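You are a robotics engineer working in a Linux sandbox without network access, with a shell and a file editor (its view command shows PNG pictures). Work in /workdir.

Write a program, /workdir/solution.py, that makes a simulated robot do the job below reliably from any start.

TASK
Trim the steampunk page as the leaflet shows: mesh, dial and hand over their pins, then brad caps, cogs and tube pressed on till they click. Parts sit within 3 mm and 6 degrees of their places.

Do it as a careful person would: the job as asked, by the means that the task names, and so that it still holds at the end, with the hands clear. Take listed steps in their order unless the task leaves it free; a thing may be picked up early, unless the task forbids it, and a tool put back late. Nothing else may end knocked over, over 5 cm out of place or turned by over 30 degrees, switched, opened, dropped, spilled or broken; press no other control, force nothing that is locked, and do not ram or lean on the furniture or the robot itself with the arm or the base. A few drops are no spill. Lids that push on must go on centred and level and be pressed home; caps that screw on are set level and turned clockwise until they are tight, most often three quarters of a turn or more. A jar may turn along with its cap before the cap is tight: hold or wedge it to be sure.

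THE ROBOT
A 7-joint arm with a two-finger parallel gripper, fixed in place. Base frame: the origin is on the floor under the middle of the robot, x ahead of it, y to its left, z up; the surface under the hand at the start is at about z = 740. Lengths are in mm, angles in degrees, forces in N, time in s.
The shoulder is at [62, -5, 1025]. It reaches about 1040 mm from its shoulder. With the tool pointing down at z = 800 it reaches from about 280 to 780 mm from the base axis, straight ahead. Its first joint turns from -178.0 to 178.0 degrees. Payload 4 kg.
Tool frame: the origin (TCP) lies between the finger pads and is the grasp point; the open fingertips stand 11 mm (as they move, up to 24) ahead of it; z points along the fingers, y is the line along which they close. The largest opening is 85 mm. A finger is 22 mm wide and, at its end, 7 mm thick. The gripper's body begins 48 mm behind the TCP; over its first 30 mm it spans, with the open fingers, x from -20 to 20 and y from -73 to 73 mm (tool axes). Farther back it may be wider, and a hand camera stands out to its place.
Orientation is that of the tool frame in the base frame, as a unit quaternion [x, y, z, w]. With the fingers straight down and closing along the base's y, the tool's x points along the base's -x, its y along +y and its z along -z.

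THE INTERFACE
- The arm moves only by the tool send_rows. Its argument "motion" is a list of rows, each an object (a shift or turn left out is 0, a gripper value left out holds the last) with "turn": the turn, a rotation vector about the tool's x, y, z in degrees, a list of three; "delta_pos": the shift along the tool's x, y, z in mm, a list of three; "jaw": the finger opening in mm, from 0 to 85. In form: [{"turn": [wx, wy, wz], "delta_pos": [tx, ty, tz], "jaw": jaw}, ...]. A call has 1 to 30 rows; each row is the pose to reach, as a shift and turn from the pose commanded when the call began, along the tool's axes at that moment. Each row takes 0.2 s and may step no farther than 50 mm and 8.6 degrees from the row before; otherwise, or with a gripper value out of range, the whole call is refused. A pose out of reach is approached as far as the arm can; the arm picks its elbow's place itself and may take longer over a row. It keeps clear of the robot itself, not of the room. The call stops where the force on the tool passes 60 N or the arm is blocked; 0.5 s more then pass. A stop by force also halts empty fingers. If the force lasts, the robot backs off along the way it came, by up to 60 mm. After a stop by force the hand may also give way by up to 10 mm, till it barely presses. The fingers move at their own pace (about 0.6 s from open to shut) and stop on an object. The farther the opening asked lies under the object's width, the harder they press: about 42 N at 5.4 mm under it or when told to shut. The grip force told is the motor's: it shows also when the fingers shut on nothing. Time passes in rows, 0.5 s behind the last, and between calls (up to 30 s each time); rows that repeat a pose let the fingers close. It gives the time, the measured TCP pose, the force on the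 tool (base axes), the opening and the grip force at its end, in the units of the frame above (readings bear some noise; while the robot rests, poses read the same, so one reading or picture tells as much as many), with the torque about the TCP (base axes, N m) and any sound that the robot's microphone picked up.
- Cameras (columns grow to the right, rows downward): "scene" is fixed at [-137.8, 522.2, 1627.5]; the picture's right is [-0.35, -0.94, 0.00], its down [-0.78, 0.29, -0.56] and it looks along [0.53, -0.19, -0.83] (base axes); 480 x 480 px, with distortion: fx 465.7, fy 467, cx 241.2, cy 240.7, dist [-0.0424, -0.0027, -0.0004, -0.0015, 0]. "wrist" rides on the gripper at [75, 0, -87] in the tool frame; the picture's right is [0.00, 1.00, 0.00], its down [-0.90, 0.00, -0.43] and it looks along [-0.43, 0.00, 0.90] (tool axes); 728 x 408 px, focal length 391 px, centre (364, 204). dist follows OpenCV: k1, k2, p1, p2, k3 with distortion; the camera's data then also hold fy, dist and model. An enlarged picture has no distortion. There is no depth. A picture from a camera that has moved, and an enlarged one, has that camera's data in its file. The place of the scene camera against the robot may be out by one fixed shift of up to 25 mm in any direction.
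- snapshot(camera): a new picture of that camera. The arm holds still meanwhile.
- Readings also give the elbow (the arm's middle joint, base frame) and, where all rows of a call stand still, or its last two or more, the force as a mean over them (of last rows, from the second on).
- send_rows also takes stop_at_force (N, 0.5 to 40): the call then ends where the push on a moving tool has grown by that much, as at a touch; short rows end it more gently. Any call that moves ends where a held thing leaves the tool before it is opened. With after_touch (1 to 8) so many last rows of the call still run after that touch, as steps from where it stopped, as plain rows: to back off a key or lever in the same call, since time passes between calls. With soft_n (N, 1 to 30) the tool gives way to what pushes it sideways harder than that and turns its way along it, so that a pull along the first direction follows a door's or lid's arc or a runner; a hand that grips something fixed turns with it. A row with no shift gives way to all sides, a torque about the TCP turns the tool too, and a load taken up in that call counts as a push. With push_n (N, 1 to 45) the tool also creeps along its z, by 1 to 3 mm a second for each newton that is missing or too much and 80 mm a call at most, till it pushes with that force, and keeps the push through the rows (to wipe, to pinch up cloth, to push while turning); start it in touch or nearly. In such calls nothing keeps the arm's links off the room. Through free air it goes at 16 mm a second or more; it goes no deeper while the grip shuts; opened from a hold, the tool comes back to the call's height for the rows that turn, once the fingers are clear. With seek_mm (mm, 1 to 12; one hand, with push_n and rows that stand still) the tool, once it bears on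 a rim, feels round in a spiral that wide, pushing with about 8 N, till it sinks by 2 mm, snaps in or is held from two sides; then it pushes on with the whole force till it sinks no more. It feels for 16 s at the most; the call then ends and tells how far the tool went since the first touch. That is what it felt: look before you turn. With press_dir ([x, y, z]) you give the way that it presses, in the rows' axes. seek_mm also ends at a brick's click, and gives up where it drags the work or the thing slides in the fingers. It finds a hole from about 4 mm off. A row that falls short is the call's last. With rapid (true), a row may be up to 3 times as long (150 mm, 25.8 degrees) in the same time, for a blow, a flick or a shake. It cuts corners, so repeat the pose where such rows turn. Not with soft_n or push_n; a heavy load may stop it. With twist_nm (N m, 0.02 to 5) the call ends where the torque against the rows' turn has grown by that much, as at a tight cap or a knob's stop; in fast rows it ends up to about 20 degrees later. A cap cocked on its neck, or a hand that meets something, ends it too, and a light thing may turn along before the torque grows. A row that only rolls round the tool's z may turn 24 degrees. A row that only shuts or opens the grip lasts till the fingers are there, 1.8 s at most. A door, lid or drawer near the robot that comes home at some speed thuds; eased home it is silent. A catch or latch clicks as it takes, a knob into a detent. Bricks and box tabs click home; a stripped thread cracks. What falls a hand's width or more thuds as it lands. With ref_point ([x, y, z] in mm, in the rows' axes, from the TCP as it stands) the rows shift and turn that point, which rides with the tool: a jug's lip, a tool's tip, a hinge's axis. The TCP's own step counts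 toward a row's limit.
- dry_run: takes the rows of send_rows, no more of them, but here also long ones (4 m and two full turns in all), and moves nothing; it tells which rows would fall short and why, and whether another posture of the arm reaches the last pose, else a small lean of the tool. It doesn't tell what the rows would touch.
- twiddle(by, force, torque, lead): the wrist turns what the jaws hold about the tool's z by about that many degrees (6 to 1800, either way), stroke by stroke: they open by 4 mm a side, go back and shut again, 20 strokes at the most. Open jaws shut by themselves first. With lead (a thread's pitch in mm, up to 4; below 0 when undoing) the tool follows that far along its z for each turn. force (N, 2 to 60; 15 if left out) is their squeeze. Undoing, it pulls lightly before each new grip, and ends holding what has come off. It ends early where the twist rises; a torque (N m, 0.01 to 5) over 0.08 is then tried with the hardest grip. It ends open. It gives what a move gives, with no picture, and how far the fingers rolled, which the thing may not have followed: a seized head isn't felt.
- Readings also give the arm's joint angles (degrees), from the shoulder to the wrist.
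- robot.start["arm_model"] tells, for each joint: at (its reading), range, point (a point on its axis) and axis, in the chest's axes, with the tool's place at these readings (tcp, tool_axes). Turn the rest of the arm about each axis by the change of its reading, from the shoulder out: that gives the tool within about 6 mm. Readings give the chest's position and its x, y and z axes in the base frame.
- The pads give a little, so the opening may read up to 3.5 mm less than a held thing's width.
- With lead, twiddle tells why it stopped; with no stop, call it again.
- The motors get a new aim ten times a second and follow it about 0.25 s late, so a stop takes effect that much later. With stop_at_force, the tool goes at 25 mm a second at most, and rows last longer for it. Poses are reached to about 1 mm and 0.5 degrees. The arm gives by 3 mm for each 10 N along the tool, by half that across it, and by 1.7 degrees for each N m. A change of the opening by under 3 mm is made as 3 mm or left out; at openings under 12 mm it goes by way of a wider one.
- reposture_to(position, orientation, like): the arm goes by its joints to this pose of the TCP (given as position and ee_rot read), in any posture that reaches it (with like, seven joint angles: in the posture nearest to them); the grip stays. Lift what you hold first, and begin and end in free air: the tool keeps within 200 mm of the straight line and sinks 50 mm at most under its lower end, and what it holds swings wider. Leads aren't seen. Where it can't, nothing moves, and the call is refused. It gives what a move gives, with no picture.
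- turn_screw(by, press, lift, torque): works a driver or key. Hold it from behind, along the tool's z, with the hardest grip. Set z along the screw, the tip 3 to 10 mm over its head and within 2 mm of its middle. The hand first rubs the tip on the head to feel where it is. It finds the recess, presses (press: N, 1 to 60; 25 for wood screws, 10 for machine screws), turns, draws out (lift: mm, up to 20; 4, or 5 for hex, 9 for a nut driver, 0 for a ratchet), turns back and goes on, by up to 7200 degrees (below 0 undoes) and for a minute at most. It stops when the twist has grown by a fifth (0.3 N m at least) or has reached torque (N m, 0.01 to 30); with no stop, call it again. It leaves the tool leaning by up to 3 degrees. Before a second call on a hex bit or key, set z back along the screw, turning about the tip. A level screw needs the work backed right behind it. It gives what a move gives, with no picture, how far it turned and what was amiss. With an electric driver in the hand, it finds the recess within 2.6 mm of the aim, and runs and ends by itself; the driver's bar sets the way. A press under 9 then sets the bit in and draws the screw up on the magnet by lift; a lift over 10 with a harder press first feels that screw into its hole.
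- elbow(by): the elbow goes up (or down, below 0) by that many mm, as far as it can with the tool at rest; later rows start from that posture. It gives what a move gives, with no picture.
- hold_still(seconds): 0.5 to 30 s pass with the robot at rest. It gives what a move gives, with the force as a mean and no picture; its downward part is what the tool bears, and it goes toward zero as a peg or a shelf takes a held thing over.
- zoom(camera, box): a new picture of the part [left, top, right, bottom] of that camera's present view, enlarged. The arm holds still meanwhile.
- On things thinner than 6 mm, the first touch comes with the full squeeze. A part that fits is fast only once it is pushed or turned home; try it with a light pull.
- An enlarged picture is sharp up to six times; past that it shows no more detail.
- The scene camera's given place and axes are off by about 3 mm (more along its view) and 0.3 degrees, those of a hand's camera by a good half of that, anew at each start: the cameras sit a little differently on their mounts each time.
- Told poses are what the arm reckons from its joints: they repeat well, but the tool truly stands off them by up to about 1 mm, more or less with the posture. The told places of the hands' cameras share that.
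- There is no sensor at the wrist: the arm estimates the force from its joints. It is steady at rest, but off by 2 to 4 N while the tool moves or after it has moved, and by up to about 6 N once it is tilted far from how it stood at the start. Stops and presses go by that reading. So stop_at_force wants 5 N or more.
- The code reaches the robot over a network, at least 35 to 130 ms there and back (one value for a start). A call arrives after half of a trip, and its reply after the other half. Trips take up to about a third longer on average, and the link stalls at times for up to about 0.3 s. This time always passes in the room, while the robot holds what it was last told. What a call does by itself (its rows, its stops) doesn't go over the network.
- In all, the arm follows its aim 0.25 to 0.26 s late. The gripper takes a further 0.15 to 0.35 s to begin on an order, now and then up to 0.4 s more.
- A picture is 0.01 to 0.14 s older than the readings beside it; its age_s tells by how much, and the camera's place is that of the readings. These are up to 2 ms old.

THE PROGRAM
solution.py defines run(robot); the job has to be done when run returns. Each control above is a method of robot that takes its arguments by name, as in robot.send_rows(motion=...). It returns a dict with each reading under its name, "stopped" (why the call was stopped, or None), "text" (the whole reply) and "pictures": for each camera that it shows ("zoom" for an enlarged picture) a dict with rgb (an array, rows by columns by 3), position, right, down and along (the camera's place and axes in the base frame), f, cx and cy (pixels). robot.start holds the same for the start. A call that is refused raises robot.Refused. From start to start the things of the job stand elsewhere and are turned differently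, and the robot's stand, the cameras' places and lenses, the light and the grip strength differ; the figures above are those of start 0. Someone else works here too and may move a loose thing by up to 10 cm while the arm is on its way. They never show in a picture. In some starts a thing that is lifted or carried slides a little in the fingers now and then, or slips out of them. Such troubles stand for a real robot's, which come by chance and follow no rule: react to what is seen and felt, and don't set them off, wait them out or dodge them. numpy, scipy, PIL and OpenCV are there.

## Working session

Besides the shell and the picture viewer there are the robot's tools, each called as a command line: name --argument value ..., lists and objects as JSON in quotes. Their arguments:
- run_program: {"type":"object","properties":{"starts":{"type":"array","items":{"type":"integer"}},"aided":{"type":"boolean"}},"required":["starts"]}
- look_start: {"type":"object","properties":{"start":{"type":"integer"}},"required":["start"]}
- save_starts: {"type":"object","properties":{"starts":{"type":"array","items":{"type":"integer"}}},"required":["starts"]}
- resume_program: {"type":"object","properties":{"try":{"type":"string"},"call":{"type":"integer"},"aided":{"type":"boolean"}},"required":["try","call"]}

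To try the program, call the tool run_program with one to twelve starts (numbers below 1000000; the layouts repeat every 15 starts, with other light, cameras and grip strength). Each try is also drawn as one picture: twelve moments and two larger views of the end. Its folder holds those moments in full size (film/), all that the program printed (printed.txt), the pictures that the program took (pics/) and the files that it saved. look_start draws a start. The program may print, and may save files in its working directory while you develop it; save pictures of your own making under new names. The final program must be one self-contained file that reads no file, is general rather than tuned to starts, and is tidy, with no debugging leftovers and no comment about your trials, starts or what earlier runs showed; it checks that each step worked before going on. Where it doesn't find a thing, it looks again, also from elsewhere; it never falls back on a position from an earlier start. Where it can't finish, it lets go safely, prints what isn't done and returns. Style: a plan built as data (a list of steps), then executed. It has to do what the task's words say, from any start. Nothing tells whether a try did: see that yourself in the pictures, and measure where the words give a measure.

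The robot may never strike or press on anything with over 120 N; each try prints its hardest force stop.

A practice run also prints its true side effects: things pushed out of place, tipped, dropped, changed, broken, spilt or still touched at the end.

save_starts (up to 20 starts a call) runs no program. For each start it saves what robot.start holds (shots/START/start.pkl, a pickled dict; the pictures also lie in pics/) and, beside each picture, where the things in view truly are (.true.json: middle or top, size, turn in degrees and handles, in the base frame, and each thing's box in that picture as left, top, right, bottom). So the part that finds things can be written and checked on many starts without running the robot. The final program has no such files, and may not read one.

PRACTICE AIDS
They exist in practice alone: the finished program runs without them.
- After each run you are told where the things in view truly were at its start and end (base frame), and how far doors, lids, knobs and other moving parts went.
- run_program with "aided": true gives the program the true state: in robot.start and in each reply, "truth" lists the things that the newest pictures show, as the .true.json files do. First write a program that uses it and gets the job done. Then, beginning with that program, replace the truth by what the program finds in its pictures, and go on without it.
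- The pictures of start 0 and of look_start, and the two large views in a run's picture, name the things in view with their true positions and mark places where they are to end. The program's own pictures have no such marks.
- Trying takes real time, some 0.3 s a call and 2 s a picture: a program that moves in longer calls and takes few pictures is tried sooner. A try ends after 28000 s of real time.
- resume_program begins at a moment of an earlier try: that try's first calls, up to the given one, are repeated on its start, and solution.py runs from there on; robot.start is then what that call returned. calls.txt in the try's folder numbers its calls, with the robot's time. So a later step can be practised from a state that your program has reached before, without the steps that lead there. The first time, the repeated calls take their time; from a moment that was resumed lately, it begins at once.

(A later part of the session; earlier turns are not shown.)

```bash
cd /workdir; cat src/c_models.py
```

```text
# ---------------------------------------------------------------- the kit

def page_shape():
    s = Shape(1.5).line(box(187, 251), 0, -1)
    s.radius = 125
    for centre, angle, nx, ny in (((-53.5, 97.45), -4, 6, 4), ((-8.5, -19.5), 7, 5, 4), ((-18.5, -100.5), -3, 7, 4)):
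        s.line(spin(box(9 * nx + 1.6, 9 * ny + 1.6), angle, centre), 0, 1)
        for i in range(nx):
            for j in range(ny):
                s.line(spin(box(7.4, 7.4, (9 * i - 4.5 * (nx - 1), 9 * j - 4.5 * (ny - 1))), angle, centre), 0, -1)
    for centre, teeth, tip, root in (((50, -70), 18, 26, 22.6), ((16.4, -36.4), 13, 19, 15.6), ((44.7, -16.6), 9, 13, 10.5)):
        s.line(gear(teeth, tip, root) + centre, 0, 1)
    for centre, teeth, tip, root in (((6.5, 107.5), 10, 14, 11.3), ((74.5, 20.5), 10, 13, 10.5),
                                     ((-71.5, -46.5), 12, 16, 12.8)):
        for side in (-1, 1):
            s.line(gear(teeth, tip + 0.3 * side, root + 0.3 * side, -0.26, 0.3 * side) + centre, 0, side)
    return s


def knob(s, foot, top):
    profile = [(6.8, foot), (6.8, top - 2.6), (4, top - .75), (0, top)]
    return s.lathe(profile, [(6.8, foot + .25), (6.9, top - 4.65), (6.65, top - 2.45)])


def cog_shape(teeth, tip, root, spokes=0, inner=0, outer=0, width=0):
    return knob(Shape(0.8).plate([gear(teeth, tip, root)] + windows(spokes, inner, outer, width), 0, 3), 3, 14).fill()


def cap_shape():
    return knob(Shape(0.6).line(circle(2.2), 0).line(circle(4), 11.25), 0, 12).fill().paint('grey', 8, 11, 4)


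def hand_shape():
    arrow = np.array([(5, -2.2), (16, -1.25), (16, -3.65), (24.1, 0), (16, 3.65), (16, 1.25), (5, 2.2)])
    s = Shape(0.6).plate([arrow], 0, 2)
    return s.lathe([(6.2, 0), (6.2, 7.5), (5.7, 8)], [(6.2, 0), (6.2, 7.5), (2.55, 8)], 2.5).fill().paint('red', 0, 4)


def dial_shape():
    s = Shape(1.0).lathe([(27.5, 0), (27.5, 7), (26.5, 7.7)], [(27.5, 0), (27.5, 7)], 2.5)
    s.line(circle(24.6), 7.7, -1).line(circle(2.5), 7.7, 1).line(circle(23.05), 7.7, 1).line(circle(22.65), 7.7, -1)
    for k in range(12):
        s.line(spin(box(8.45, 1.3, (18.6, 0)), 30 * k), 7.7, 1)
    return s.plate([circle(5.9, (0, 36)), circle(2.6, (0, 36))], 0, 4.5).plate([box(4, 4, (0, 28.8))], 0, 4.5).fill()


def mesh_shape():
    holes = [box(6.6, 6.6, (9 * i, 9 * j), 1.6) for i in range(-2, 3) for j in range(-4, 5)]
    s = Shape(2.0).plate([box(47.4, 83.5)] + holes, 0, 2.4).fill()
    border = [(x, y) for x in np.linspace(-20, 20, 12) for y in (-40.5, 40.5)]
    border += [(x, y) for x in (-22.5, 22.5) for y in range(-35, 36, 10)]
    s.colour, s.spots = 'tan', at_height(border, 2.4)
    return s


def tube_shape():
    half = [(6.5, 21.6), (6.8, 21.6), (6.8, 28.5), (6.3, 29)]
    s = Shape(0.8).lathe([(r, -z) for r, z in half[::-1]] + half, [(6.55, -28.75), (6.8, -21.6), (6.8, 21.6), (6.55, 28.75)])
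    return s.fill().paint('teal', -21, 21)


def spins(step, stop=360):
    return [pose(turn('z', a)) for a in np.arange(0, stop - 1e-6, step)]


@dataclass
class Pinch:
    """A way to take a part: its width there, frames on it, tool poses in each frame and how poor each hold is."""
    width: float
    frames: np.ndarray
    holds: np.ndarray
    costs: np.ndarray


def pinch_across(width, frames, contact, length):
    """The fingers close along x of each frame, on points of contact that stand for that length."""
    tip, centre = fingertip(width), contact.mean(0)
    across = np.array([[0, 1, 0], [1, 0, 0], [0, 0, -1.]])
    holds, costs = [], []
    sides, depths = (0, -3.5, 3.5, -7, 7, -10, 10, -11.3, 11.3), np.arange(-2, 9.1, 0.7)
    for pitch in range(0, 360, 10):
        R = turn('x', pitch) @ across
        for side, depth in itertools.product(sides, depths):
            x, _, z = ((contact - centre) @ frames[0][:3, :3] @ R + (side, 0, -depth)).T
            covered = length * np.clip(np.minimum(11 - np.abs(x), -z) / 2.5, 0, 1).mean()
            if covered > 1.2:
                holds.append(pose(R, -R @ (side, 0, tip - depth)))
                costs.append(4 / covered + 0.03 * abs(side))
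    return Pinch(width, np.array([pose(F[:3, :3], centre) for F in frames]), np.array(holds), np.array(costs))


def barrel(width, z0, z1):
    return pinch_across(width, spins(10), np.c_[np.zeros((16, 2)), np.linspace(z0, z1, 16)], z1 - z0)


def faces(width, radius, z, length):
    disc = np.vstack([polar(r * radius, np.arange(0, 360, 30)) for r in (0.6, 0.9)])
    return pinch_across(width, [pose(turn('y', 90)), pose(turn('y', -90))], at_height(disc, z), length)


def edges(width, pitches=(0, 20, -20, 30, -30), depths=(0.6, 1.8, 2.9)):
    """A thin plate by its long edges. With no room under it, only the corners of tilted pads catch it."""
    holds, costs = [], []
    for yaw, y, pitch, depth in itertools.product((90, 270), range(-33, 34, 11), pitches, depths):
        if pitch or depth > 1:
            R = down(yaw, pitch)
            holds.append(pose(R, (0, y, -depth) - R @ (-11 * np.sign(R[2, 0].round(3)), 0, fingertip(width))))
            costs.append(2.5 + abs(y) / 50 - depth / 2)
    return Pinch(width, np.array([pose()]), np.array(holds), np.array(costs))


@dataclass(eq=False)
class Kind:
    name: str
    shape: Shape
    count: int
    period: float  # the turn about z after which it looks the same; 0 if it is round
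    lean: float  # how far it can tilt where it rests on an edge
    sign: tuple  # what gives it away in a survey: which map, over what radius, how full
    pinches: list
    twins: list = (np.eye(4),)  # poses in which it looks nearly the same
    tumbled: list = ()  # other ways in which it can lie
    topples: list = ((20, 0.5),)  # tilts at which it may be let go, and their costs
    lies: bool = False  # its z axis is level when it rests
    squeeze: float = 6.0  # how far under its width the fingers are told to close
    thin: bool = False  # the fingertips have to touch what it lies on

    def __post_init__(self):
        self.same = spins(self.period or 10)
        if self.lies:
            self.same += [pose(turn('x', 180)) @ S for S in self.same]
        self.rest = turn('y', 90) if self.lies else np.eye(3)
        self.points = self.shape.marks[:, :3]
        self.field = max(60, 2.3 * self.shape.radius + 20)

    def attitudes(self, rest, lean, slack=1.9):
        """The ways it may lie like that, tilted by up to lean, so close together that its rim moves by slack."""
        step = min(15, math.degrees(slack / self.shape.radius))
        full = self.period if abs(rest[2, 2]) > 0.5 else 180 if self.lies else 360
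        yaws = np.linspace(0, full, max(1, math.ceil(full / step)), endpoint=False)
        grid = np.arange(-(lean // (1.8 * step)), lean // (1.8 * step) + 1) * 1.8 * step
        tilts = [(a, b, 0) for a in grid for b in grid if math.hypot(a, b) <= lean + 1]
        return [R @ turn('z', yaw) @ rest for R in Rot.from_rotvec(tilts, degrees=True).as_matrix() for yaw in yaws]

    def releases(self, R):
        """Yields attitudes, with costs, in which to let it go so that it comes to lie better than at R.
        When steeply tilted it has to land on its hub, or there is no telling which way it falls."""
        yield self.rest, 0
        for (tilt, cost), side in itertools.product(self.topples, range(0, 360, 20)):
            U = turn('z', -side) @ turn('x', tilt) @ turn('z', side) @ self.rest
            foot = self.points[(self.points @ U[2]).argmin()]
            if tilt < 40 or tilt < max(50, slant(R[:, 2]) - 35) and norm(foot[:2]) < 8:
                yield U, cost

    def nearest(self, T, like):
        """Of the poses in which it looks as at T, the one that is turned least from like."""
        T = max((T @ S for S in self.same), key=lambda U: np.trace(U[:3, :3].T @ like[:3, :3]))
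        return T if self.period else pose(swing(like[:3, 2], T[:3, 2]) @ like[:3, :3], T[:3, 3])

    def upright(self, R):
        """The nearest attitude in which it rests on a flat top."""
        axis = unit(R[:, 2] * (1, 1, 0)) if self.lies else np.array([0, 0, 1.])
        return swing(R[:, 2], axis) @ R


def make_kinds():
    side, over = turn('x', 90), turn('x', 180)
    steps = [shift(x, y) for x in (-9, 0, 9) for y in (-9, 0, 9)]
    return {k.name: k for k in (
        Kind('mesh', mesh_shape(), 1, 180, 24, ('busy', 26, 0.85), [edges(50)], steps, squeeze=4.5, thin=True),
        Kind('dial', dial_shape(), 1, 360, 24, ('busy', 26, 0.6), [barrel(55, 0.3, 7)], spins(30)),
        Kind('large cog', cog_shape(18, 27, 23.55, 6, 8, 19.65, 3.3), 1, 60, 30, ('busy', 26, 0.75),
             [barrel(13.6, 3, 11.3)], spins(20, 60)),
        Kind('middle cog', cog_shape(13, 20, 16.55, 5, 8, 13.6, 2.6), 1, 360, 42, ('busy', 19, 0.75),
             [barrel(13.6, 3, 11.3)], spins(360 / 13)),
        Kind('tube', tube_shape(), 1, 0, 28, ('teal', 22, 0.2),
             [barrel(13, -20, 20), faces(58, 6.3, 0, 7)], lies=True),
        Kind('small cog', cog_shape(9, 14, 11.25).paint('dark', 0, 3), 1, 40, 55, ('dark', 11, 0.4),
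             [barrel(13.6, 3, 11.3)]),
        Kind('hand', hand_shape(), 1, 360, 45, ('red', 12, 0.12), [barrel(12.4, 0.3, 7.5)],
             tumbled=[side @ turn('z', roll) for roll in (-9, 22, 67, 113, 158, 189)] + [over],
             topples=[(20, 0.4), (35, 0.8), (46, 1.4), (90, 3), (105, 3.5)]),
        Kind('cap', cap_shape(), 3, 0, 45, ('grey', 6, 0.3), [barrel(13.6, 0.3, 9.3)],
             tumbled=[side, over], topples=[(20, 0.4), (33, 0.9), (90, 3), (115, 3.5)]))}


@dataclass(eq=False)
class Thing:
    kind: Kind
    T: np.ndarray
    placed: bool = False
    clicked: bool = False
    tried: tuple = ()  # tool poses from which taking it failed
    pushed: tuple = ()  # places from which it has been pushed

    @property
    def middle(self):
        return apply(self.T, self.kind.shape.middle)
```

```bash
cd /workdir; cat src/f_g_ground.py
```

```text
# ---------------------------------------------------------------- the table

TABLE_TOP = 740.0  # in the base frame
TABLE, BOARD = -13.0, -4.0  # these and all further heights are in the page's frame
CRUISE = 42.0
PINS = [(40, 62, 24), (40, 98, 12), (-50, 71, 10.2), (-50, -1, 10.2),
        (50, -70, 10.2), (16.4, -36.4, 10.2), (44.7, -16.6, 10.2)]
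FIXTURES = ([(box(620, 290), BOARD), (box(187, 251), 0)]
            + [(box(9, 184, (x, 0)), 4) for x in (-98.5, 98.5)] + [(box(124, 9, (0, y)), 4) for y in (-130.5, 130.5)]
            + [(circle(2, (x, y)), z) for x, y, z in PINS] + [(box(6, 21, (x, -88)), 11.5) for x in (-65, -27)]
            + [(box(7, 4, (x, y)), 2) for x in (-277, -239) for y in (71, 90)]
            + [(circle(2, at), 2) for at in ((167, 61), (252, 81))]
            + [(box(36, 6, (-165, y)), 4) for y in (43, 87)])


class Ground:
    """How high everything on the table stands, on a 1 mm grid of the page's frame."""
    LOW = np.array([-750, -500])
    TILTS = np.array([nudge((0, 0, 0, a, b, 0)) for a, b in itertools.product(np.arange(-21, 22, 1.5), repeat=2)
                      if math.hypot(a, b) < 22])

    def __init__(self, page, leaflet, things=()):
        self.frame = inv(page)
        self.z = np.full((1200, 1500), TABLE, np.float32)
        for outline, z in FIXTURES:
            self.add(outline, z)
        for thing in things:
            for outlines, z0, z1 in thing.kind.shape.slabs:
                p = apply(self.frame @ thing.T, np.vstack([at_height(outlines[0], z) for z in (z0, z1)]))
                self.add(p[:, :2], p[:, 2].max())
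        left, right = np.array(leaflet, float)
        back = unit(right - left)[::-1] * (-1, 1)
        for depth in range(0, 130, 2):
            behind = np.array([end + d * back for end in (left, right) for d in (depth, 200)])
            self.add(behind, TABLE + 2.1 * (depth + 2))
        self.grown = {0: self.z}

    def add(self, outline, z):
        hull = cv2.convexHull(np.round(outline - self.LOW).astype(np.int32))
        x, y, w, h = cv2.boundingRect(hull)
        patch = self.z[max(y, 0):y + h, max(x, 0):x + w]
        if patch.size:
            np.maximum(patch, cv2.fillConvexPoly(patch.copy(), hull - (max(x, 0), max(y, 0)), float(z)), out=patch)

    def clearance(self, T, points, margin=1):
        """How far the points stay above everything at the pose or poses T, with all things taken
        to be wider by margin (mm)."""
        if margin not in self.grown:
            disc = cv2.getStructuringElement(cv2.MORPH_ELLIPSE, (2 * abs(margin) + 1,) * 2)
            self.grown[margin] = (cv2.dilate if margin > 0 else cv2.erode)(self.z, disc)
        F = np.float32(self.frame @ T)
        x, y, z = np.moveaxis(F[..., :3, :3] @ np.float32(points.T) + F[..., :3, 3:], -2, 0)
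        i, j = (np.clip(v - low + 0.5, 0, n - 1).astype(int) for v, low, n in zip((x, y), self.LOW, self.z.shape[::-1]))
        return (z - self.grown[margin][j, i]).min(-1)

    def settle(self, T, points):
        """The pose in which a plate that is at T comes to rest."""
        poses = pose(turn('z', bearing(T[:3, 0])), T[:3, 3]) @ self.TILTS
        drops = self.clearance(poses, points, 0)
        return shift(z=-drops.max()) @ poses[drops.argmax()]

    def misfit(self, kind, T):
        """How far a part at the pose T would float or be sunk in."""
        return max(0, self.clearance(T, kind.points, 2), -self.clearance(T, kind.points, -2))


def spot_page(view):
    """Poses of what may be the page, a pale oblong in a rim of wood, in a view; best first."""
    cell, grid = 5, np.arange(-900, 901, 5)
    uv = view.grid(shift(z=TABLE_TOP - TABLE), grid, grid)
    rgb, seen = view.sample(uv) + 5, view.shows(uv)
    blue = np.log(rgb[..., 2] / rgb[..., 0])
    pale = np.float32(np.clip((blue - np.percentile(blue[seen], 25)) / 0.25 - 0.4, 0, 1) * seen)
    scores = []
    for yaw in range(0, 180, 4):
        outlines = [np.round(spin(box(*size), yaw) / cell + 45).astype(np.int32)
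                    for size in ((177, 241), (200, 264), (270, 310))]
        masks = [cv2.fillPoly(np.zeros((91, 91), np.float32), part, 1) for part in (outlines[:1], outlines[1:])]
        scores.append(sum(cv2.filter2D(layer, -1, m / m.sum()) for layer, m in zip((pale, seen - pale), masks)))
    best, found = functools.reduce(np.maximum, scores), []
    while best.max() > 1.1 and len(found) < 3:
        j, i = np.unravel_index(best.argmax(), best.shape)
        found.append(pose(turn('z', 4 * np.argmax([s[j, i] for s in scores])), (grid[i], grid[j], TABLE_TOP - TABLE)))
        cv2.circle(best, (int(i), int(j)), 30, 0, -1)
    return found


def locate_page(shape, view):
    """How well a hand camera view shows the page, and its pose."""
    found = [(0, None)]
    for guess in spot_page(view)[:1]:
        attitudes = [guess[:3, :3] @ turn('z', half + a) for half in (0, 180) for a in np.arange(-9, 10, 1.5)]
        for _, T in search(shape, [view], guess[:3, 3], attitudes, 24, 2.0)[:3]:
            T = fit(shape, [view], T, 6, spread=(20, 20, 10, 0.1, 0.1, 5))
            found.append((agreement(shape, [view], T), T))
    return max(found, key=lambda f: f[0])


def best_twin(kind, views, T):
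    return max((T @ S for S in kind.twins), key=lambda U: merit(kind.shape, views, U))


def locate_held(kind, view, T):
    """The agreement and pose of a part that was at T in the fingers and may have slid in them."""
    shape, tool = kind.shape, view.tool
    step = min(8, math.degrees(1.9 / shape.radius))
    turns = [np.arange(-(most // step), most // step + 1) * step for most in (32, 20 * (kind.period > 0))]
    attitudes = [Rot.from_rotvec(pitch * tool[:3, 1], degrees=True).as_matrix() @ T[:3, :3] @ turn('z', yaw)
                 for pitch, yaw in itertools.product(*turns)]
    found = [(0.07, fit(shape, [view], T, 1.6, spread=(1, 1, 0.5, 1, 1, 2)))]
    for _, U in search(shape, [view], apply(T, shape.middle), attitudes, 14, 0.7)[:4]:
        found.append((0, fit(shape, [view], U, 1.6, spread=(2, 2, 2, 3, 3, 3))))
    _, T = max(found, key=lambda f: f[0] + merit(shape, [view], f[1]))
    if kind.name == 'mesh':
        T = fit(shape, [view], best_twin(kind, [view], T), 1.0, spread=(1, 1, 0.5, 1, 1, 2))
    return agreement(shape, [view], T), T


def locate(kind, views, centre, ground):
    """The merit and pose of a part of this kind that lies near the centre, from close views."""
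    shape, found = kind.shape, []
    ways = [(0, kind.rest, 0), (0.03, kind.rest, kind.lean)]
    for doubt, rest, lean in ways + [way for R in kind.tumbled for way in ((0.06, R, 0), (0.08, R, 25))]:
        for score, T in search(shape, views, centre, kind.attitudes(rest, lean), 10, 0.7)[:3]:
            T = fit(shape, views, best_twin(kind, views, fit(shape, views, T, 1.6)), 1.0)
            options = [T]
            level = pose(kind.upright(T[:3, :3]), T[:3, 3])
            if not kind.lies and norm(offset(level, T)[3:]) < math.degrees(0.9 / shape.radius):
                level = shift(z=-ground.clearance(level, kind.points, -2)) @ level
                options.append(fit(shape, views, level, 1.6, spread=(3, 3, 0.02, 0.02, 0.02, 10)))
            for T, bonus in zip(options, (0, 0.06)):
                found.append((merit(shape, views, T) + bonus - doubt - 0.06 * min(4, max(0, ground.misfit(kind, T) - 1)), T))
    score, T = max(found, key=lambda f: f[0])
    return score, T if kind.period else T @ pose(turn('z', bearing(T[2, :2]) + 90))


def locate_seated(kind, views, seat):
    """The agreement and pose of a part that should be at about its seat."""
    shape = kind.shape
    spotted = search(shape, views, apply(seat, shape.middle), kind.attitudes(kind.rest, 0), 4, 0.7)
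    starts = [seat, shift(z=2) @ seat] + [T for _, T in spotted[:2]]
    found = [fit(shape, views, best_twin(kind, views, fit(shape, views, T, 2.5)), 1.0) for T in starts]
    T = max(found, key=lambda T: merit(shape, views, T))
    return agreement(shape, views, T), kind.nearest(T, seat)


class Survey:
    """Several views joined to one picture of the table from above, 1 mm to the pixel, between two corners."""

    def __init__(self, views, page, low, high):
        self.views, self.page, self.low, self.size = views, page, np.array(low), np.subtract(high, low)
        self.x, self.y = np.arange(low[0], high[0]), np.arange(low[1], high[1])[:, None]
        blank = np.zeros(self.size[::-1], np.float32)
        self.maps = {name: blank.copy() for name in ('busy', 'red', 'teal', 'grey', 'dark')}
        self.inside, self.source, self.tone = blank.copy(), blank.astype(np.uint8), np.dstack([blank] * 3)
        for k, view in enumerate(views):
            corners = view.cast(view.size * [(0, 0), (1, 0), (0, 1), (1, 1)], page[2, 3] + BOARD)
            corners = apply(inv(page), corners)[:, :2] - low
            first, last = (np.clip(c, 0, self.size).astype(int) for c in (corners.min(0) - 15, corners.max(0) + 15))
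            if (last - first > 15).all():
                self.enter(k, slice(first[1], last[1]), slice(first[0], last[0]))

    def enter(self, k, rows, columns):
        """Draws a view into that part of the maps, where it shows it better than the views before."""
        view = self.views[k]
        uv = view.grid(self.page @ shift(z=BOARD), self.x[columns], self.y[rows, 0])
        rgb, inside = view.sample(uv), cv2.distanceTransform(view.shows(uv).astype(np.uint8), cv2.DIST_L2, 3)
        tone = np.log(rgb / np.float32(view.wood) + 0.08)
        gx, gy = np.gradient(tone, axis=(0, 1))
        xx, yy, xy = (cv2.GaussianBlur(f.sum(-1), (0, 0), 3) for f in (gx * gx, gy * gy, gx * gy))
        better = inside > np.maximum(self.inside[rows, columns], 3)
        busy = (xx + yy) / 2 - np.hypot((xx - yy) / 2, xy) > 7e-4
        for name, layer in self.maps.items():
            layer[rows, columns][better] = busy[better] if name == 'busy' else view.tint(rgb[better], name)
        for layer, values in ((self.inside, inside[better]), (self.source, k), (self.tone, tone[better])):
            layer[rows, columns][better] = values

    def compare(self, before):
        """Leaves in the maps only what has come onto the page since that survey."""
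        page = (np.abs(self.x) < 108) & (np.abs(self.y) < 140) & (self.inside > 0) & (before.inside > 0)
        tone = self.tone - np.median((self.tone - before.tone)[page], 0)
        changed = np.maximum(tone - cv2.dilate(before.tone, None), cv2.erode(before.tone, None) - tone).max(-1) > 0.1
        changed = cv2.morphologyEx(np.float32(changed & page), cv2.MORPH_CLOSE, np.ones((7, 7)))
        self.maps = {name: changed.copy() for name in self.maps}

    def blank(self, outline):
        hull = cv2.convexHull(np.round(outline - self.low).astype(np.int32))
        for layer in self.maps.values():
            cv2.fillConvexPoly(layer, hull, 0)

    def explain(self, thing):
        """Takes a thing that is known out of the maps."""
        i = np.clip(np.round(apply(inv(self.page), thing.middle)[:2] - self.low).astype(int), 0, self.size - 1)
        view = self.views[self.source[i[1], i[0]]]
        seen = view.cast(view.project(apply(thing.T, thing.kind.points)), self.page[2, 3] + BOARD)
        self.blank(apply(inv(self.page), seen)[:, :2])

    def leaflet(self):
        """The two ends of the leaflet's foot; the leaflet is taken out of the maps."""
        pale = (self.maps['grey'] > 0.3) & (self.maps['teal'] < 0.3) & (self.y > 140)
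        labels, _ = ndimage.label(pale)
        spans = [(s[1].stop - s[1].start, k + 1) for k, s in enumerate(ndimage.find_objects(labels))]
        mask = np.isin(labels, [k for span, k in spans if span > 70])
        columns = np.flatnonzero(mask.any(0))
        if not len(columns):
            return [(-330, 240), (330, 240)]
        foot = np.c_[columns, mask[:, columns].argmax(0)] + self.low
        lines = [(np.abs(d - at) < 2, angle, at) for angle in np.arange(-35, 35, 0.5)
                 for d in [foot @ polar(1, angle + 90)] for at in np.percentile(d, (3, 15, 30))]
        on, angle, at = max(lines, key=lambda line: line[0].sum())
        along = foot[on] @ polar(1, angle)
        unseen = max(0, 420 - np.ptp(along))
        ends = along.min() - 8 - unseen * (angle < 4), along.max() + 8 + unseen * (angle > -4)
        left, right, left_back, right_back = (polar(s, angle) + polar(at + d, angle + 90) for d in (-1, 300) for s in ends)
        self.blank(np.array([left, right, left_back, right_back]))
        return [left, right]

    def seek(self, kind, ground, sure=0.9):
        """What may be parts of this kind, each with its score; best first."""
        name, radius, full = kind.sign
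        disc = cv2.getStructuringElement(cv2.MORPH_ELLIPSE, (2 * radius + 1,) * 2).astype(np.float32)
        share = cv2.filter2D(self.maps[name], -1, disc / disc.sum())
        if name == 'grey':
            share *= cv2.blur(self.maps['busy'], (13, 13)) > 0.5
        share = cv2.GaussianBlur(share, (0, 0), radius / 5)
        flat = [R for rest in [kind.rest, *kind.tumbled] for R in kind.attitudes(rest, 0, 2.4)]
        found = []
        while share.max() > sure * full and len(found) < 200:
            j, i = np.unravel_index(share.argmax(), share.shape)
            cv2.circle(share, (int(i), int(j)), 11, 0, -1)
            spot = apply(self.page, (*(self.low + (i, j)), BOARD))
            view = self.views[self.source[j, i]]
            floor = spot[2] - ground.clearance(shift(*spot), skin((-6, -6, 0), (6, 6, 0), 6), -2)
            centre = view.cast(view.project(spot), floor + (kind.rest @ kind.shape.middle)[2] + 7 * kind.lies)
            found.append(search(kind.shape, [view], centre, flat, 10, 1.0)[0] + (view,))
        found.sort(key=lambda f: -f[0])
        tilted = kind.attitudes(kind.rest, kind.lean, 3.0)
        for k, (score, T, view) in enumerate(found[:6]):
            if score < 0.45:
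                other, U = search(kind.shape, [view], apply(T, kind.shape.middle), tilted, 8, 1.0)[0]
                if other - 0.03 > score:
                    found[k] = other - 0.03, U, view
        apart = []
        for score, T, view in sorted(found, key=lambda f: -f[0]):
            thing = Thing(kind, T)
            if all(norm(thing.middle - other.middle) > 1.3 * kind.shape.radius for _, other in apart):
                apart.append((score, thing))
        return apart
```

```bash
cd /workdir; cat src/g_job.py
```

```text
# ---------------------------------------------------------------- looking about

class Bench:
    """What is known of the table, and the ways to move over it and look at it."""

    def __init__(self, robot):
        self.robot, self.arm = robot, Arm(robot)
        self.kin, self.kinds, self.artwork = self.arm.kin, make_kinds(), page_shape()
        self.page, self.leaflet = None, [(-330, 165), (330, 165)]
        self.things, self.held, self.load = [], None, np.zeros((0, 3))
        self.glances, self.duds, self.unreached = [], [], []

    def ground(self, without=None):
        return Ground(self.page, self.leaflet, [t for t in self.things if t is not without and t is not self.held])

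    def above(self, T):
        """The pose straight over T at which the fingers and their load pass over everything."""
        points = np.vstack([hand_points(min(self.arm.width, 20), self.arm.width), self.load])
        return shift(z=max(0, self.page[2, 3] + CRUISE - apply(T, points)[:, 2].min())) @ T

    def rise(self):
        raised = self.above(self.arm.aim)
        if self.arm.misses(raised, 4):
            self.arm.line(raised, 15)

    def route(self, goal, q, width):
        """Poses through free air to the goal; the tool turns the way that leads to the joints q."""
        arm, ground, points = self.arm, self.ground(), np.vstack([hand_points(width), self.load])
        start, end = arm.aim[:3, 3], goal[:3, 3]

        def attitude(s):
            return self.kin.forward(arm.q + s * (q - arm.q))[0][:3, :3]

        turns = Rot.from_matrix([attitude(s) for s in np.linspace(0, 1, 13)])
        sweep = np.degrees((turns[:-1].inv() * turns[1:]).magnitude()).max() * 12
        room = min(10, ground.clearance(np.array([arm.T, goal]), points, 5).min() - 1)
        for detour in (0, 20, 40, 80, 140):
            bulge = detour * unit(apply(self.page, (0, -60, 200)) - (start + end) / 2)
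            n = math.ceil(max(1, sweep / 6.5, (norm(end - start) + 3.2 * detour) / 42))
            path = [pose(attitude(s), start + s * (end - start) + bulge * math.sin(math.pi * s)) for s in np.arange(1, n) / n]
            if ground.clearance(np.array(path + [goal]), points, 5).min() > room:
                break
        return path + [goal] * 2

    def travel(self, goal, jaw=None):
        """Takes the hand through free air to the goal."""
        arm, q = self.arm, self.kin.posture(goal)
        if q is None:
            raise Trouble('out of reach')
        self.rise()
        self.mind_load()
        for _ in range(6):
            stopped = arm.follow(self.route(goal, q, max(arm.width, jaw or 0)), jaw)
            if stopped or arm.misses(goal, 2): print('      travel', offset(goal, arm.T).round(1), np.degrees(arm.q - q).round(), stopped)  #DEV
            self.mind_load()
            if "near the robot's body" not in str(stopped):
                break
            arm.make_room()
        if not stopped and arm.misses(goal, 3):
            arm.line(shift(z=70) @ arm.aim)
            arm.reposture(shift(z=70) @ goal, q)
            arm.line(goal, 20)
            print('      reposture', offset(goal, arm.T).round(1), np.degrees(arm.q - q).round())  #DEV
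        elif abs(arm.q[2]) > math.radians(35):
            print('      elbow', np.degrees(arm.q).round(), arm.reply['elbow'], end=' ')  #DEV
            arm.note(self.robot.elbow(by=150), goal)
            print(offset(goal, arm.T).round(1), np.degrees(arm.q).round(), arm.reply['elbow'])  #DEV
        if arm.cramped():
            arm.make_room()
        self.mind_load()
        if arm.misses(goal, 3):
            raise Trouble('the hand did not get there')

    def mind_load(self):
        if self.held and not self.arm.gripping():
            self.things.remove(self.held)
            self.held, self.load = None, np.zeros((0, 3))
            raise Trouble('it slipped out of the fingers')

    def stances(self, point, distance, sides=(0,), yaws=None, tilt=0):
        """Tool poses of one orientation from which the hand camera sees the point, one for each
        of the angles off to its side."""
        ground, points = self.ground(), hand_points(85)
        outward, now, best = bearing(point), bearing(-self.arm.T[:3, 0]), None
        for lean in (0, 15, -15, 30):
            for yaw in outward + np.arange(60, 301, 30) if yaws is None else yaws:
                R = turn('z', outward) @ turn('y', -lean) @ down(yaw - outward, tilt)
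                rays = [R @ self.arm.camera[:3, :3] @ unit(np.array([math.tan(math.radians(s)), -0.2, 1])) for s in sides]
                poses = [pose(R, point - distance * ray - R @ self.arm.camera[:3, 3]) for ray in rays]
                postures = [self.kin.posture(T) for T in poses]
                if ground.clearance(np.array(poses), points, 8).min() > 8 and all(q is not None for q in postures):
                    cost = max(map(self.kin.strain, postures)) + abs(lean) / 15 + abs((yaw - now + 180) % 360 - 180) / 120
                    cost += 3 * sum(norm(offset(T, U)) < 25 for T in poses for U in self.unreached)
                    if best is None or cost < best[0]:
                        best = cost, poses
            if best is not None and best[0] < 1 + abs(lean) / 15:
                break
        if best is None:
            raise Trouble('no place to look from')
        return sorted(best[1], key=lambda T: norm(T[:3, 3] - self.arm.T[:3, 3]))

    def look(self, point, distance, field=None, **how):
        views = []
        for T in self.stances(point, distance, **how):
            self.unreached.append(T)
            self.travel(T, 85)
            self.unreached.pop()
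            views.append(self.arm.snap(point, field))
        return views

    def find_page(self):
        """Looks from high up where the scene camera suggests, then all round."""
        guesses = [T[:2, 3] for T in spot_page(View(self.robot.snapshot(camera='scene')['pictures']['scene']))]
        for at in guesses[:1] + [polar(r, a) for r in (540, 440) for a in (45, 20, 70, -5, -30, -55, 95, -80)]:
            goal = pose(down(bearing(at)), (*(unit(at) * np.clip(norm(at) - 130, 330, 560)), TABLE_TOP + 340))
            q = self.kin.posture(goal)
            if q is not None:
                with contextlib.suppress(Trouble):
                    self.arm.reposture(goal, q)
                    score, T = locate_page(self.artwork, self.arm.snap())
                    if score > 0.35:
                        self.page = T
                        return self.calibrate()
        raise Trouble('the page was not found')

    def calibrate(self):
        """Finds the page's exact pose and how the hand camera sits on its mount."""
        views, back = [], bearing(self.page[:3, 3]) + 180
        for yaw, tilt, distance in ((-110, -25, 200), (-70, 25, 190), (0, -5, 220), (70, 25, 190), (110, -25, 200)):
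            views += self.look(self.page[:3, 3], distance, yaws=[back + yaw, back + 0.7 * yaw], tilt=tilt)
        found, attitudes = [], [self.page[:3, :3] @ turn('z', a) for a in (-1, 0, 1)]
        for v in views:
            _, T = search(self.artwork, [v], self.page[:3, 3], attitudes, 20, 1.0)[0]
            T = fit(self.artwork, [v], T, 4, spread=(8, 8, 5, .5, .5, 2))
            if agreement(self.artwork, [v], T) > 0.55:
                points, target, normal, weight = v.match(self.artwork, T, 2)
                found.append((v, *(a[weight > 0.3] for a in (points, target, normal))))

        def misses(x):
            """x holds the mount's correction, the page's, and how far the arm strayed for each view."""
            tilt = Rot.from_matrix((self.page @ nudge(x[6:12]))[:3, :3]).as_euler('xyz', degrees=True)[:2]
            out = [x[:6] / (2, 2, 3, .2, .2, .2), tilt / 0.05, x[12:] / 0.15]
            for (v, points, target, normal), stray in zip(found, x[12:].reshape(-1, 3)):
                uv = v.project(apply(self.page @ nudge(x[6:12]), points) + stray, v.told @ nudge(x[:6]))
                out.append(((uv - target) * normal).sum(1))
            return np.concatenate(out)

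        x = least_squares(misses, np.zeros(12 + 3 * len(found)), loss='soft_l1').x
        if len(found) < 4 or np.abs(x[12:]).max() > 2:
            raise Trouble('the views of the page do not agree')
        self.arm.mount, self.page = nudge(x[:6]), self.page @ nudge(x[6:12])
        print('calibrated', x[:6].round(2), self.page[:3, 3].round(2), Rot.from_matrix(self.page[:3, :3]).as_euler('xyz', degrees=True).round(2), np.abs(x[12:]).max().round(2), [len(f[1]) for f in found])  #DEV

    def glance(self):
        """The page from straight above, always seen from the same place."""
        views = self.look(self.page[:3, 3], 350, 215, yaws=[bearing(self.page[:3, 0])], tilt=-20)
        return Survey(views, self.page, (-190, -210), (190, 210))

    def survey(self, wide=False):
        """Looks over the board, the table round it and the page, and lists the loose parts anew."""
        yaw, views = bearing(self.page[:3, 0]), []
        stations = [(x, 0) for x in range(-340, 341, 170)]
        if wide:
            stations = [(-340, 150), (-500, 150), (-500, -30)] + stations + [(500, -30), (500, 150), (340, 150)]
        for at in stations[::-1 if apply(inv(self.page), self.arm.T[:3, 3])[0] > 0 else 1]:
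            with contextlib.suppress(Trouble):
                views += self.look(apply(self.page, (*at, 0)), 390, 255, yaws=[yaw, yaw + 180], tilt=-10)
        if not self.glances:
            bare = apply(self.page, [(x, y, BOARD) for x in np.r_[-300:-110:10, 120:310:10] for y in range(-140, 141, 10)])
            colours = [v.sample(v.project(bare))[v.shows(v.project(bare))] for v in views]
            self.arm.wood[:] = np.median(np.vstack(colours), 0)
        table, page = Survey(views, self.page, (-600, -207), (600, 330)), self.glance()
        self.glances = self.glances or [page]
        page.compare(self.glances[0 if wide else -1])
        self.leaflet = table.leaflet()
        table.blank(box(191, 255))
        self.things = [t for t in self.things if t.placed]
        for thing in self.things if wide else []:
            page.explain(thing)
        ground, hunches = self.ground(), []
        for kind in self.kinds.values():
            found = table.seek(kind, ground) + page.seek(kind, ground, 0.4) if self.lacks(kind) else []
            found = [(score - 0.3 * sum(d.kind is kind and norm(d.middle - thing.middle) < 11 for d in self.duds), thing)
                     for score, thing in found]
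            for score, thing in sorted(found, key=lambda f: -f[0]):
                if score < 0.3:
                    hunches.append((score - 0.15 * self.on_page(thing), thing))  # its print is easily mistaken
                elif self.admit(thing, [t for t in self.things if t.kind is kind]):
                    table.explain(thing)
                    page.explain(thing)
                    print('  seen', kind.name, '%.2f' % score, apply(inv(self.page), thing.middle).round())  #DEV
        for score, thing in sorted(hunches, key=lambda f: -f[0]):
            if self.admit(thing, [t for t in self.things if not t.placed or t.kind is thing.kind]): print('  hunch', thing.kind.name, '%.2f' % score, apply(inv(self.page), thing.middle).round())  #DEV
            self.admit(thing, [t for t in self.things if not t.placed or t.kind is thing.kind])

    def lacks(self, kind):
        return sum(t.kind is kind for t in self.things) < kind.count

    def admit(self, thing, rivals):
        """Lists the thing if one of its kind is lacking and none of the rivals lies there."""
        radius = max(22, thing.kind.shape.radius)
        free = all(norm(thing.middle - t.middle) > 0.5 * max(radius, t.kind.shape.radius) for t in rivals)
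        if free and self.lacks(thing.kind):
            self.things.append(thing)
        return thing in self.things

    def close_ups(self, point, field):
        """Yields two close views of the point from different sides, then two more from another quarter."""
        yield self.look(point, 180, field, sides=(-24, 24))
        now = bearing(-self.arm.T[:3, 0])
        with contextlib.suppress(Trouble):
            yield self.look(point, 180, field, sides=(-24, 24), yaws=now + np.arange(60, 301, 30))

    def inspect(self, thing):
        """Looks closely at a loose part; says whether it is there."""
        kind, centre, best = thing.kind, thing.middle, 0
        for views in self.close_ups(centre, kind.field):
            score, T = locate(kind, views, centre, self.ground(thing))
            print('  close', kind.name, '%.2f' % score, apply(inv(self.page), apply(T, kind.shape.middle)).round(1), 'tilt %.0f' % slant(T[:3, 2]))  #DEV
            if any(t.placed and norm(t.middle - apply(T, kind.shape.middle)) < 6 for t in self.things):
                continue  # that is a part which has been fitted
            if score > max(best, 0.35):
                best, thing.T = score, T
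            if not 0.1 < score < 0.55:
                break
        if not best:
            self.dismiss(thing)
        return best > 0

    def dismiss(self, thing):
        """Strikes the thing off the list; further surveys will prefer other places for it."""
        self.things.remove(thing)
        self.duds.append(thing)

    def find(self, kind):
        """A loose part of this kind, seen from close by; one that lies on the page comes first."""
        for wide in (False, False, False, True, True, True):
            if wide or any(map(self.lacks, self.kinds.values())):
                self.survey(wide)
            loose = [t for t in self.things if t.kind is kind and not t.placed]
            for thing in sorted(loose, key=lambda t: not self.on_page(t))[:1]:
                if self.inspect(thing):
                    return thing
        raise Trouble('it was not found')

    def on_page(self, thing):
        return (np.abs(apply(inv(self.page), thing.middle)[:2]) < (108, 140)).all()
```

```bash
cd /workdir; cat src/h_fit.py
```

```text
# ---------------------------------------------------------------- fitting the parts

@dataclass(eq=False)
class Place:
    part: str
    at: tuple  # on the page
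    yaw: float
    entry: float  # how far over its place the part clears its pins or clips
    click: bool = True
    play: float = 4  # by how many degrees it may be askew when it has been put on


MESH = Place('mesh', (-50, 35, 0), 0, 10.2, click=False)
HAND = Place('hand', (40, 62, 8), 30, 16, click=False, play=40)
PLAN = [('attach', MESH),
        ('attach', Place('dial', (40, 62, 0), 0, 24, click=False)),
        ('attach', HAND),
        ('point', HAND),
        ('attach', Place('cap', (40, 62, 16), 0, 8)),
        ('attach', MESH),  # only looked at, if it still lies right
        ('attach', Place('cap', (-50, 71, 2.4), 0, 7.8)),
        ('attach', Place('cap', (-50, -1, 2.4), 0, 7.8)),
        ('attach', Place('large cog', (50, -70, 2), 0, 8.2)),
        ('attach', Place('middle cog', (16.4, -36.4, 2), 0, 8.2)),
        ('attach', Place('small cog', (44.7, -16.6, 2), 0, 8.2)),
        ('attach', Place('tube', (-46, -88, 11.2), 0, 7)),
        ('point', HAND)]  # it turns freely on its pin, so the pressing may have stirred it
SHOVE = 22  # how far a part is pushed at a time


class Fitter(Bench):
    """Takes parts up, puts them on the page and presses them home."""

    def __init__(self, robot):
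        super().__init__(robot)
        self.fitted = {}  # the part that has been put on at each place

    def seat(self, place, page=None):
        return (self.page if page is None else page) @ pose(turn('z', place.yaw) @ self.kinds[place.part].rest, place.at)

    def take(self, thing, grip):
        """Picks the thing up; it is looked at once more from just above."""
        arm, kind = self.arm, thing.kind
        thing.tried += (thing.T @ grip.hold,)
        self.travel(self.above(thing.T @ grip.hold @ shift(z=-12)), 85)
        view = arm.snap(thing.middle, kind.field)
        T = fit(kind.shape, [view], thing.T, 1.6, spread=(0.6, 0.6, 0.2, 0.3, 0.3, 1))
        print('   pre %.2f' % agreement(kind.shape, [view], T), offset(thing.T, T).round(1))  #DEV
        if agreement(kind.shape, [view], T) < 0.3:
            raise Trouble('it has moved')
        thing.T = kind.nearest(T, thing.T)
        at = thing.T @ grip.hold
        arm.jaws(grip.opening)
        if arm.creep([at @ shift(z=-12), at @ shift(z=-5), at]):
            if arm.misses(at, 2.5):
                raise Trouble('the fingers met something')
            arm.line(shift(z=0.3) @ arm.aim)
        arm.jaws(grip.width - kind.squeeze)
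        print('   gripped', offset(at, arm.T).round(1), arm.width, arm.reply['grasp_force'], arm.reply['contact_force'])  #DEV
        if not arm.gripping() or abs(arm.width - grip.width + 0.5) > 3:
            raise Trouble('the fingers missed it')
        inside = inv(arm.T) @ thing.T
        inside[1, 3] = inv(grip.hold)[1, 3]
        self.carry(thing, inside)
        arm.line(shift(z=8) @ arm.aim, 3)
        self.rise()
        self.mind_load()
        thing.tried = thing.pushed = ()

    def carry(self, thing, inside):
        """Notes that the thing is in the fingers at that pose of the tool frame."""
        self.held, self.inside, self.load = thing, inside, apply(inside, thing.kind.points)

    def gauge(self):
        """Sees how the held thing sits in the fingers."""
        arm, kind = self.arm, self.held.kind
        before = arm.T @ self.inside
        score, T = locate_held(kind, arm.snap(apply(before, kind.shape.middle), 0.9 * kind.field), before)
        print('   gauge %.2f' % score, ((inv(arm.T) @ T)[:3, 3] - self.inside[:3, 3]).round(1), offset(before, T)[3:].round(1))  #DEV
        if score < 0.3:
            raise Trouble('it sits badly in the fingers')
        self.carry(self.held, inv(arm.T) @ T)

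    def sight_page(self):
        """The page's pose as the hand camera sees it from here."""
        view = self.arm.snap()
        for thing in self.things:
            view.hide(apply(self.arm.T @ self.inside if thing is self.held else thing.T, thing.kind.points))
        return fit(self.artwork, [view], self.page, 2.5, spread=(1.5, 1.5, 0.3, 0.02, 0.02, 0.2))

    def let_go(self):
        """Opens the fingers a little and draws them away."""
        arm = self.arm
        arm.jaws(arm.width + 7)
        if self.held:
            self.held.T = arm.T @ self.inside
        self.held, self.load = None, np.zeros((0, 3))
        arm.line(arm.aim @ shift(z=-12), 5)
        self.rise()

    def put_on(self, place, grip):
        """Lowers the held part over its pins or into its clips and lets it go."""
        arm, kind = self.arm, self.held.kind
        hover = shift(z=place.entry + 12) @ grip.seat @ inv(self.inside)
        self.travel(self.above(hover))
        for _ in range(4):
            arm.creep([hover, hover])
            self.mind_load()
            self.gauge()
            home = kind.nearest(self.seat(place, self.sight_page()), arm.T @ self.inside) @ inv(self.inside)
            hover = shift(z=place.entry + 8) @ home
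            short = np.clip(0.5 - self.ground().clearance(home, hand_points(arm.width), -1), -0.3, 4.5)
            arm.line(hover, 5)
            self.mind_load()
            arm.creep([shift(z=place.entry + 2) @ home, shift(z=short) @ home])
            self.mind_load()
            left = arm.T[2, 3] - home[2, 3]
            print('   down', (arm.T[:3, 3] - home[:3, 3]).round(1), arm.reply['contact_force'])  #DEV
            if left < max(3.5, place.entry - 5, short + 1.5):
                return self.let_go()
            arm.line(hover, 5)
        raise Trouble('it did not go onto its place')

    def spare_seats(self, thing):
        """Ways to set the thing down on a bare spot of the board, each with its cost."""
        kind, ground = thing.kind, self.ground(thing)
        disc = np.vstack([at_height(circle(r), 0) for r in np.arange(2, kind.shape.radius + 28, 4)])
        spots = [self.page @ shift(x, y, BOARD) for x in range(-280, 281, 10) for y in range(-110, 111, 10) if abs(x) > 130]
        spots = np.array([T for T in spots if 420 < norm(T[:2, 3]) < 680])
        rough = np.abs(ground.clearance(spots, disc)) + np.abs(ground.clearance(spots @ shift(x=0.1), disc, 2))
        spot = spots[np.argmin(200 * rough + norm(spots[:, :3, 3] - thing.middle, axis=1)), :3, 3]
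        ways = list(kind.releases(thing.T[:3, :3]))
        if norm(spot - thing.middle) > 25:
            ways.append((thing.T[:3, :3], 3.5))
        seats = []
        for (R, cost), yaw in itertools.product(ways, range(0, 360, 90)):
            R = turn('z', yaw + bearing(spot)) @ R
            foot = np.r_[(R @ kind.shape.middle)[:2], (kind.points @ R[2]).min()]
            seats.append((pose(R, spot - foot), cost, 2.0))
        return seats

    def put_aside(self, seat):
        """Sets the held part down on the board."""
        arm = self.arm
        self.travel(self.above(seat @ inv(self.inside)))
        with contextlib.suppress(Trouble):
            self.gauge()
        rest = shift(z=self.page[2, 3] + BOARD - apply(arm.aim, self.load)[:, 2].min()) @ arm.aim
        arm.creep([shift(z=8) @ rest, rest])
        self.mind_load()
        self.let_go()

    def make_safe(self):
        """After a mishap: leaves the fingers empty and in free air."""
        with contextlib.suppress(Trouble):
            if self.held:
                self.held.T = self.arm.T @ self.inside
                seats = self.spare_seats(self.held)
                self.put_aside(max((s[0] for s in seats), key=lambda T: np.trace(T[:3, :3].T @ self.held.T[:3, :3])))
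        if self.arm.gripping() or self.held:
            self.let_go()
        self.rise()

    def shoves(self, thing):
        """Yields ways to push the thing towards more room with the fingertips: cost, opening, tool poses."""
        kind, points, full, ground = thing.kind, hand_points(0), self.ground(), self.ground(thing)
        body, outward = apply(thing.T, kind.points), bearing(thing.middle)
        for angle in range(0, 360, 15):
            way, across = np.r_[polar(1, angle), 0], np.r_[polar(1, angle + 90), 0]
            moved = shift(*SHOVE * way) @ thing.T
            if ground.clearance(moved, kind.points, -1) < -2:
                continue
            crowding = sum(np.clip(-ground.clearance(moved, kind.points, margin), 0, 10) for margin in (4, 8, 12, 16))
            for side, lean, yaw in itertools.product((0, -0.3, 0.3), range(0, 41, 5), (0, 180)):
                R = turn('z', outward) @ turn('y', -lean) @ down(yaw)
                at = pose(R, thing.middle + side * np.ptp(body @ across) * across - fingertip(0) * R[:, 2])
                at = shift(z=body[:, 2].min() + 1.5 - apply(at, points)[:, 2].min()) @ at
                path = np.array([shift(*s * way) @ at for s in range(-70, 30, 2)])
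                free = np.flatnonzero(full.clearance(path[:36], points, 2) > 0.5)
                path = path[free.max(initial=0):][:SHOVE // 2 + 3]
                if len(free) and ground.clearance(path, points).min() > 0.5 and self.kin.within(path).all():
                    yield crowding / 10 + abs(norm(moved[:2, 3]) - 550) / 15 + lean / 30 + abs(side), 0, path

    def shove(self, thing):
        """Pushes a part that cannot be gripped where it lies."""
        arm = self.arm
        rounds = [slides(thing.T, self.ground(thing), twice) for twice in (False, True)]
        for options in rounds if thing.kind.thin else [self.shoves(thing)]:
            for _, jaw, path in sorted(options, key=lambda option: option[0]):
                start, end = path[0], path[-1]
                if any(norm(start[:3, 3] - place) < 5 for place in thing.pushed):
                    continue
                joints = [self.kin.posture(T) for T in (self.above(start), start, end)]
                if all(q is not None for q in joints) and np.abs(joints[2] - joints[1]).max() < 2.5:
                    print('   shove', round(_, 2), jaw, slant(-start[:3, 2]).round(), apply(inv(self.page), [apply(T, (0, 0, 24)) for T in (start, end)]).round(1).tolist(), offset(start, end)[5].round())  #DEV
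                    self.travel(self.above(start), jaw)
                    thing.pushed += (start[:3, 3],)
                    if not arm.creep([shift(z=8) @ start, start]):
                        arm.follow([*path, end], stop_at_force=9)
                        thing.T = arm.T @ inv(path[1]) @ thing.T
                    print('   shoved', offset(end, arm.T).round(1), arm.reply['contact_force'])  #DEV
                    arm.line(shift(*path[-2][:3, 3] - end[:3, 3]) @ arm.aim)
                    return self.rise()
        self.dismiss(thing)
        raise Trouble('there is no way to take it')

    def fetch(self, place):
        """Gets a part for the place into the fingers; one that lies awkwardly is first moved to
        somewhere better. Returns the part and the grip, which is None if it lies on its place."""
        kind, seat = self.kinds[place.part], self.seat(place)
        for _ in range(5):
            thing = self.find(kind)
            off = offset(seat, kind.nearest(thing.T, seat))
            if norm(off[:3]) < 1.8 and norm(off[3:]) < 3.5:
                return thing, None
            seats = [(seat @ S, norm(offset(thing.T, seat @ S)[3:]) / 900 * kind.thin, 3.5) for S in kind.same]
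            ground = self.ground(thing)
            grip = choose_grip(thing, seats, ground, self.kin, 5)
            spare = None if grip else choose_grip(thing, self.spare_seats(thing), ground, self.kin, 9)
            if spare:
                self.take(thing, spare)
                self.put_aside(spare.seat)
            elif grip := grip or choose_grip(thing, seats, ground, self.kin, 9):
                self.take(thing, grip)
                return thing, grip
            else:
                self.shove(thing)
        raise Trouble('there is no way to take it')

    def upright_tool(self, tip, yaw):
        """The easier of the two upright tool poses with the fingertips there, closing across yaw."""
        poses = [pose(down(yaw + half), np.add(tip, (0, 0, fingertip(0)))) for half in (0, 180)]
        costs = [np.inf if q is None else self.kin.strain(q) for q in map(self.kin.posture, poses)]
        return poses[np.argmin([cost + norm(offset(self.arm.T, T)[3:]) / 180 for cost, T in zip(costs, poses)])]

    def press(self, place):
        """Presses on the part with the shut fingertips, harder and harder, until it clicks."""
        arm, seat, tip = self.arm, self.seat(place), (0, 0, fingertip(0))
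        top = apply(seat, self.kinds[place.part].points)[:, 2].max()
        at = self.upright_tool((*seat[:2, 3], top), bearing(self.page[:3, 0]))
        self.travel(self.above(at), 0)
        arm.creep([shift(z=8) @ at, shift(z=-3) @ at])
        print('   touch', (arm.T[:3, 3] - at[:3, 3]).round(1), arm.reply['contact_force'])  #DEV
        touched, across = apply(arm.T, tip), np.zeros(3)
        for force in (10, 17, 24, 31, 38, 45, 45, 51):
            if arm.clicks > 0:
                break
            arm.push(force, across)
            across = (0.6 * (touched - apply(arm.T, tip)) + 0.1 * np.array(arm.reply['contact_force'])) * (1, 1, 0)
            print('   push', force, (apply(arm.T, tip) - touched).round(1), arm.reply['contact_force'])  #DEV
        arm.push(2)
        print('   eased', (apply(arm.T, tip) - touched).round(1), arm.reply['contact_force'])  #DEV
        arm.line(shift(z=10) @ arm.aim, 4)
        self.rise()

    def covering(self, place):
        """The parts that have been put on top of the one at the place."""
        return [thing for other, thing in self.fitted.items()
                if other.at[2] > place.at[2] + 1 and math.dist(other.at[:2], place.at[:2]) < 40]

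    def check(self, place, mm, degrees):
        """By how many degrees the part is askew; infinity if it is not on its place within mm.
        If it seems out by more than these limits, it is looked at from more sides."""
        thing, seat, views = self.fitted[place], self.seat(place), []
        kind = thing.kind
        for more in self.close_ups(apply(seat, kind.shape.middle), max(100, kind.field)):
            views += more
            page = fit(self.artwork, views, self.page, 1.6, spread=(1, 1, 0.3, 0.02, 0.02, 0.1))
            for other, view in itertools.product(self.covering(place), more):
                view.hide(apply(other.T, other.kind.points))
            seat = self.seat(place, page)
            score, thing.T = locate_seated(kind, views, seat)
            off, turned = thing.T[:3, 3] - seat[:3, 3], offset(seat, thing.T)[3:]
            print('   check %.2f' % score, off.round(1), turned.round(1), offset(self.page, page)[:3].round(1), np.round(sorted(merit(kind.shape, views, thing.T @ S) for S in kind.twins)[-2:], 2))  #DEV
            there = score > 0.4 and max(norm(off[:2]), abs(off[2]) - 0.7) < mm and norm(turned[:2]) < 9
            askew = turned[2] if there else np.inf
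            if abs(askew) < degrees:
                break
        return askew

    def attach(self, place):
        """Does what is still to be done to fit a part at the place, and checks it."""
        if place not in self.fitted:
            thing, grip = self.fetch(place)
            self.arm.clicks = 0
            if grip:
                self.put_on(place, grip)
            self.fitted[place], thing.placed, thing.clicked = thing, True, self.arm.clicks > 0
        thing = self.fitted[place]
        if not thing.clicked and abs(self.check(place, 2.2, place.play)) > place.play:
            thing.placed = False
            del self.fitted[place]
            raise Trouble('it does not sit right')
        if place.click and not thing.clicked:
            self.arm.clicks = 0
            self.press(place)
            thing.clicked = self.arm.clicks > 0
            if not thing.clicked:
                raise Trouble('it did not click home')
        self.duds = []
        if not any(self.on_page(t) for t in self.things if not t.placed):
            self.glances[1:] = [self.glance()]

    def point(self, place):
        """Turns the watch hand to its angle: the fingers close round its arrowhead, just short of
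        gripping it, so this also works under its cap."""
        arm, seat, lead = self.arm, self.seat(place), 0
        for play in (3, 3, 3.5, 3.5, 4, 4.5):
            askew = self.check(place, 3, play) if place in self.fitted else np.inf
            if abs(askew) < play:
                return
            if askew == np.inf:
                if not self.covering(place):
                    self.attach(place)
                continue
            lead -= 1.5 * np.sign(askew)  # makes up for the slack between the fingers
            yaw = bearing(seat[:3, 0]) + askew - np.clip(askew, -25, 25) + lead
            at = self.upright_tool((*(self.fitted[place].T[:2, 3] + polar(20, yaw)), seat[2, 3] + 0.3), yaw)
            self.travel(self.above(at), 34)
            arm.creep([shift(z=8) @ at, at, at])
            print('   pointing', lead, offset(at, arm.T).round(1), arm.reply['contact_force'])  #DEV
            if not arm.misses(at, 2):
                arm.jaws(7.8)
                print('   shut', arm.width, arm.reply['grasp_force'], offset(at, arm.T).round(1), arm.reply['contact_force'])  #DEV
                if arm.gripping():
                    arm.jaws(14)
            arm.line(shift(z=10) @ arm.aim, 2)
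            self.rise()
        raise Trouble('it does not point right')

    def insist(self, action, place):
        """Does a step of the plan, and after a mishap starts it again from how things then lie."""
        for tries_left in reversed(range(7)):
            try:
                return getattr(self, action)(place)
            except (Trouble, self.robot.Refused) as trouble:
                print('TROUBLE', trouble)  #DEV
                self.make_safe()
                if not tries_left:
                    raise Trouble(f'{place.part}: {trouble}') from trouble

    def wind_up(self):
        """Checks all that was fitted and takes the hand away. Returns the places that are done."""
        done = []
        with contextlib.suppress(Trouble, self.robot.Refused):
            if self.page is not None:
                self.make_safe()
                for place, thing in self.fitted.items():
                    if thing.clicked == place.click and abs(self.check(place, 3, 6)) < 6:
                        done.append(place)
                self.glance()
        return done


def run(robot):
    fitter = Fitter(robot)
    try:
        fitter.find_page()
        for action, place in PLAN:
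            print('==', action, place.part, fitter.arm.reply['t'], round(time.process_time()))  #DEV
            fitter.insist(action, place)
    except (Trouble, robot.Refused) as trouble:
        print('Stopped:', trouble)
    print('== final', fitter.arm.reply['t'], round(time.process_time()))  #DEV
    done = fitter.wind_up()
    left = [place.part for place in dict.fromkeys(place for _, place in PLAN) if place not in done]
    print('Not done: ' + ', '.join(left) if left else 'The page is trimmed.')
```

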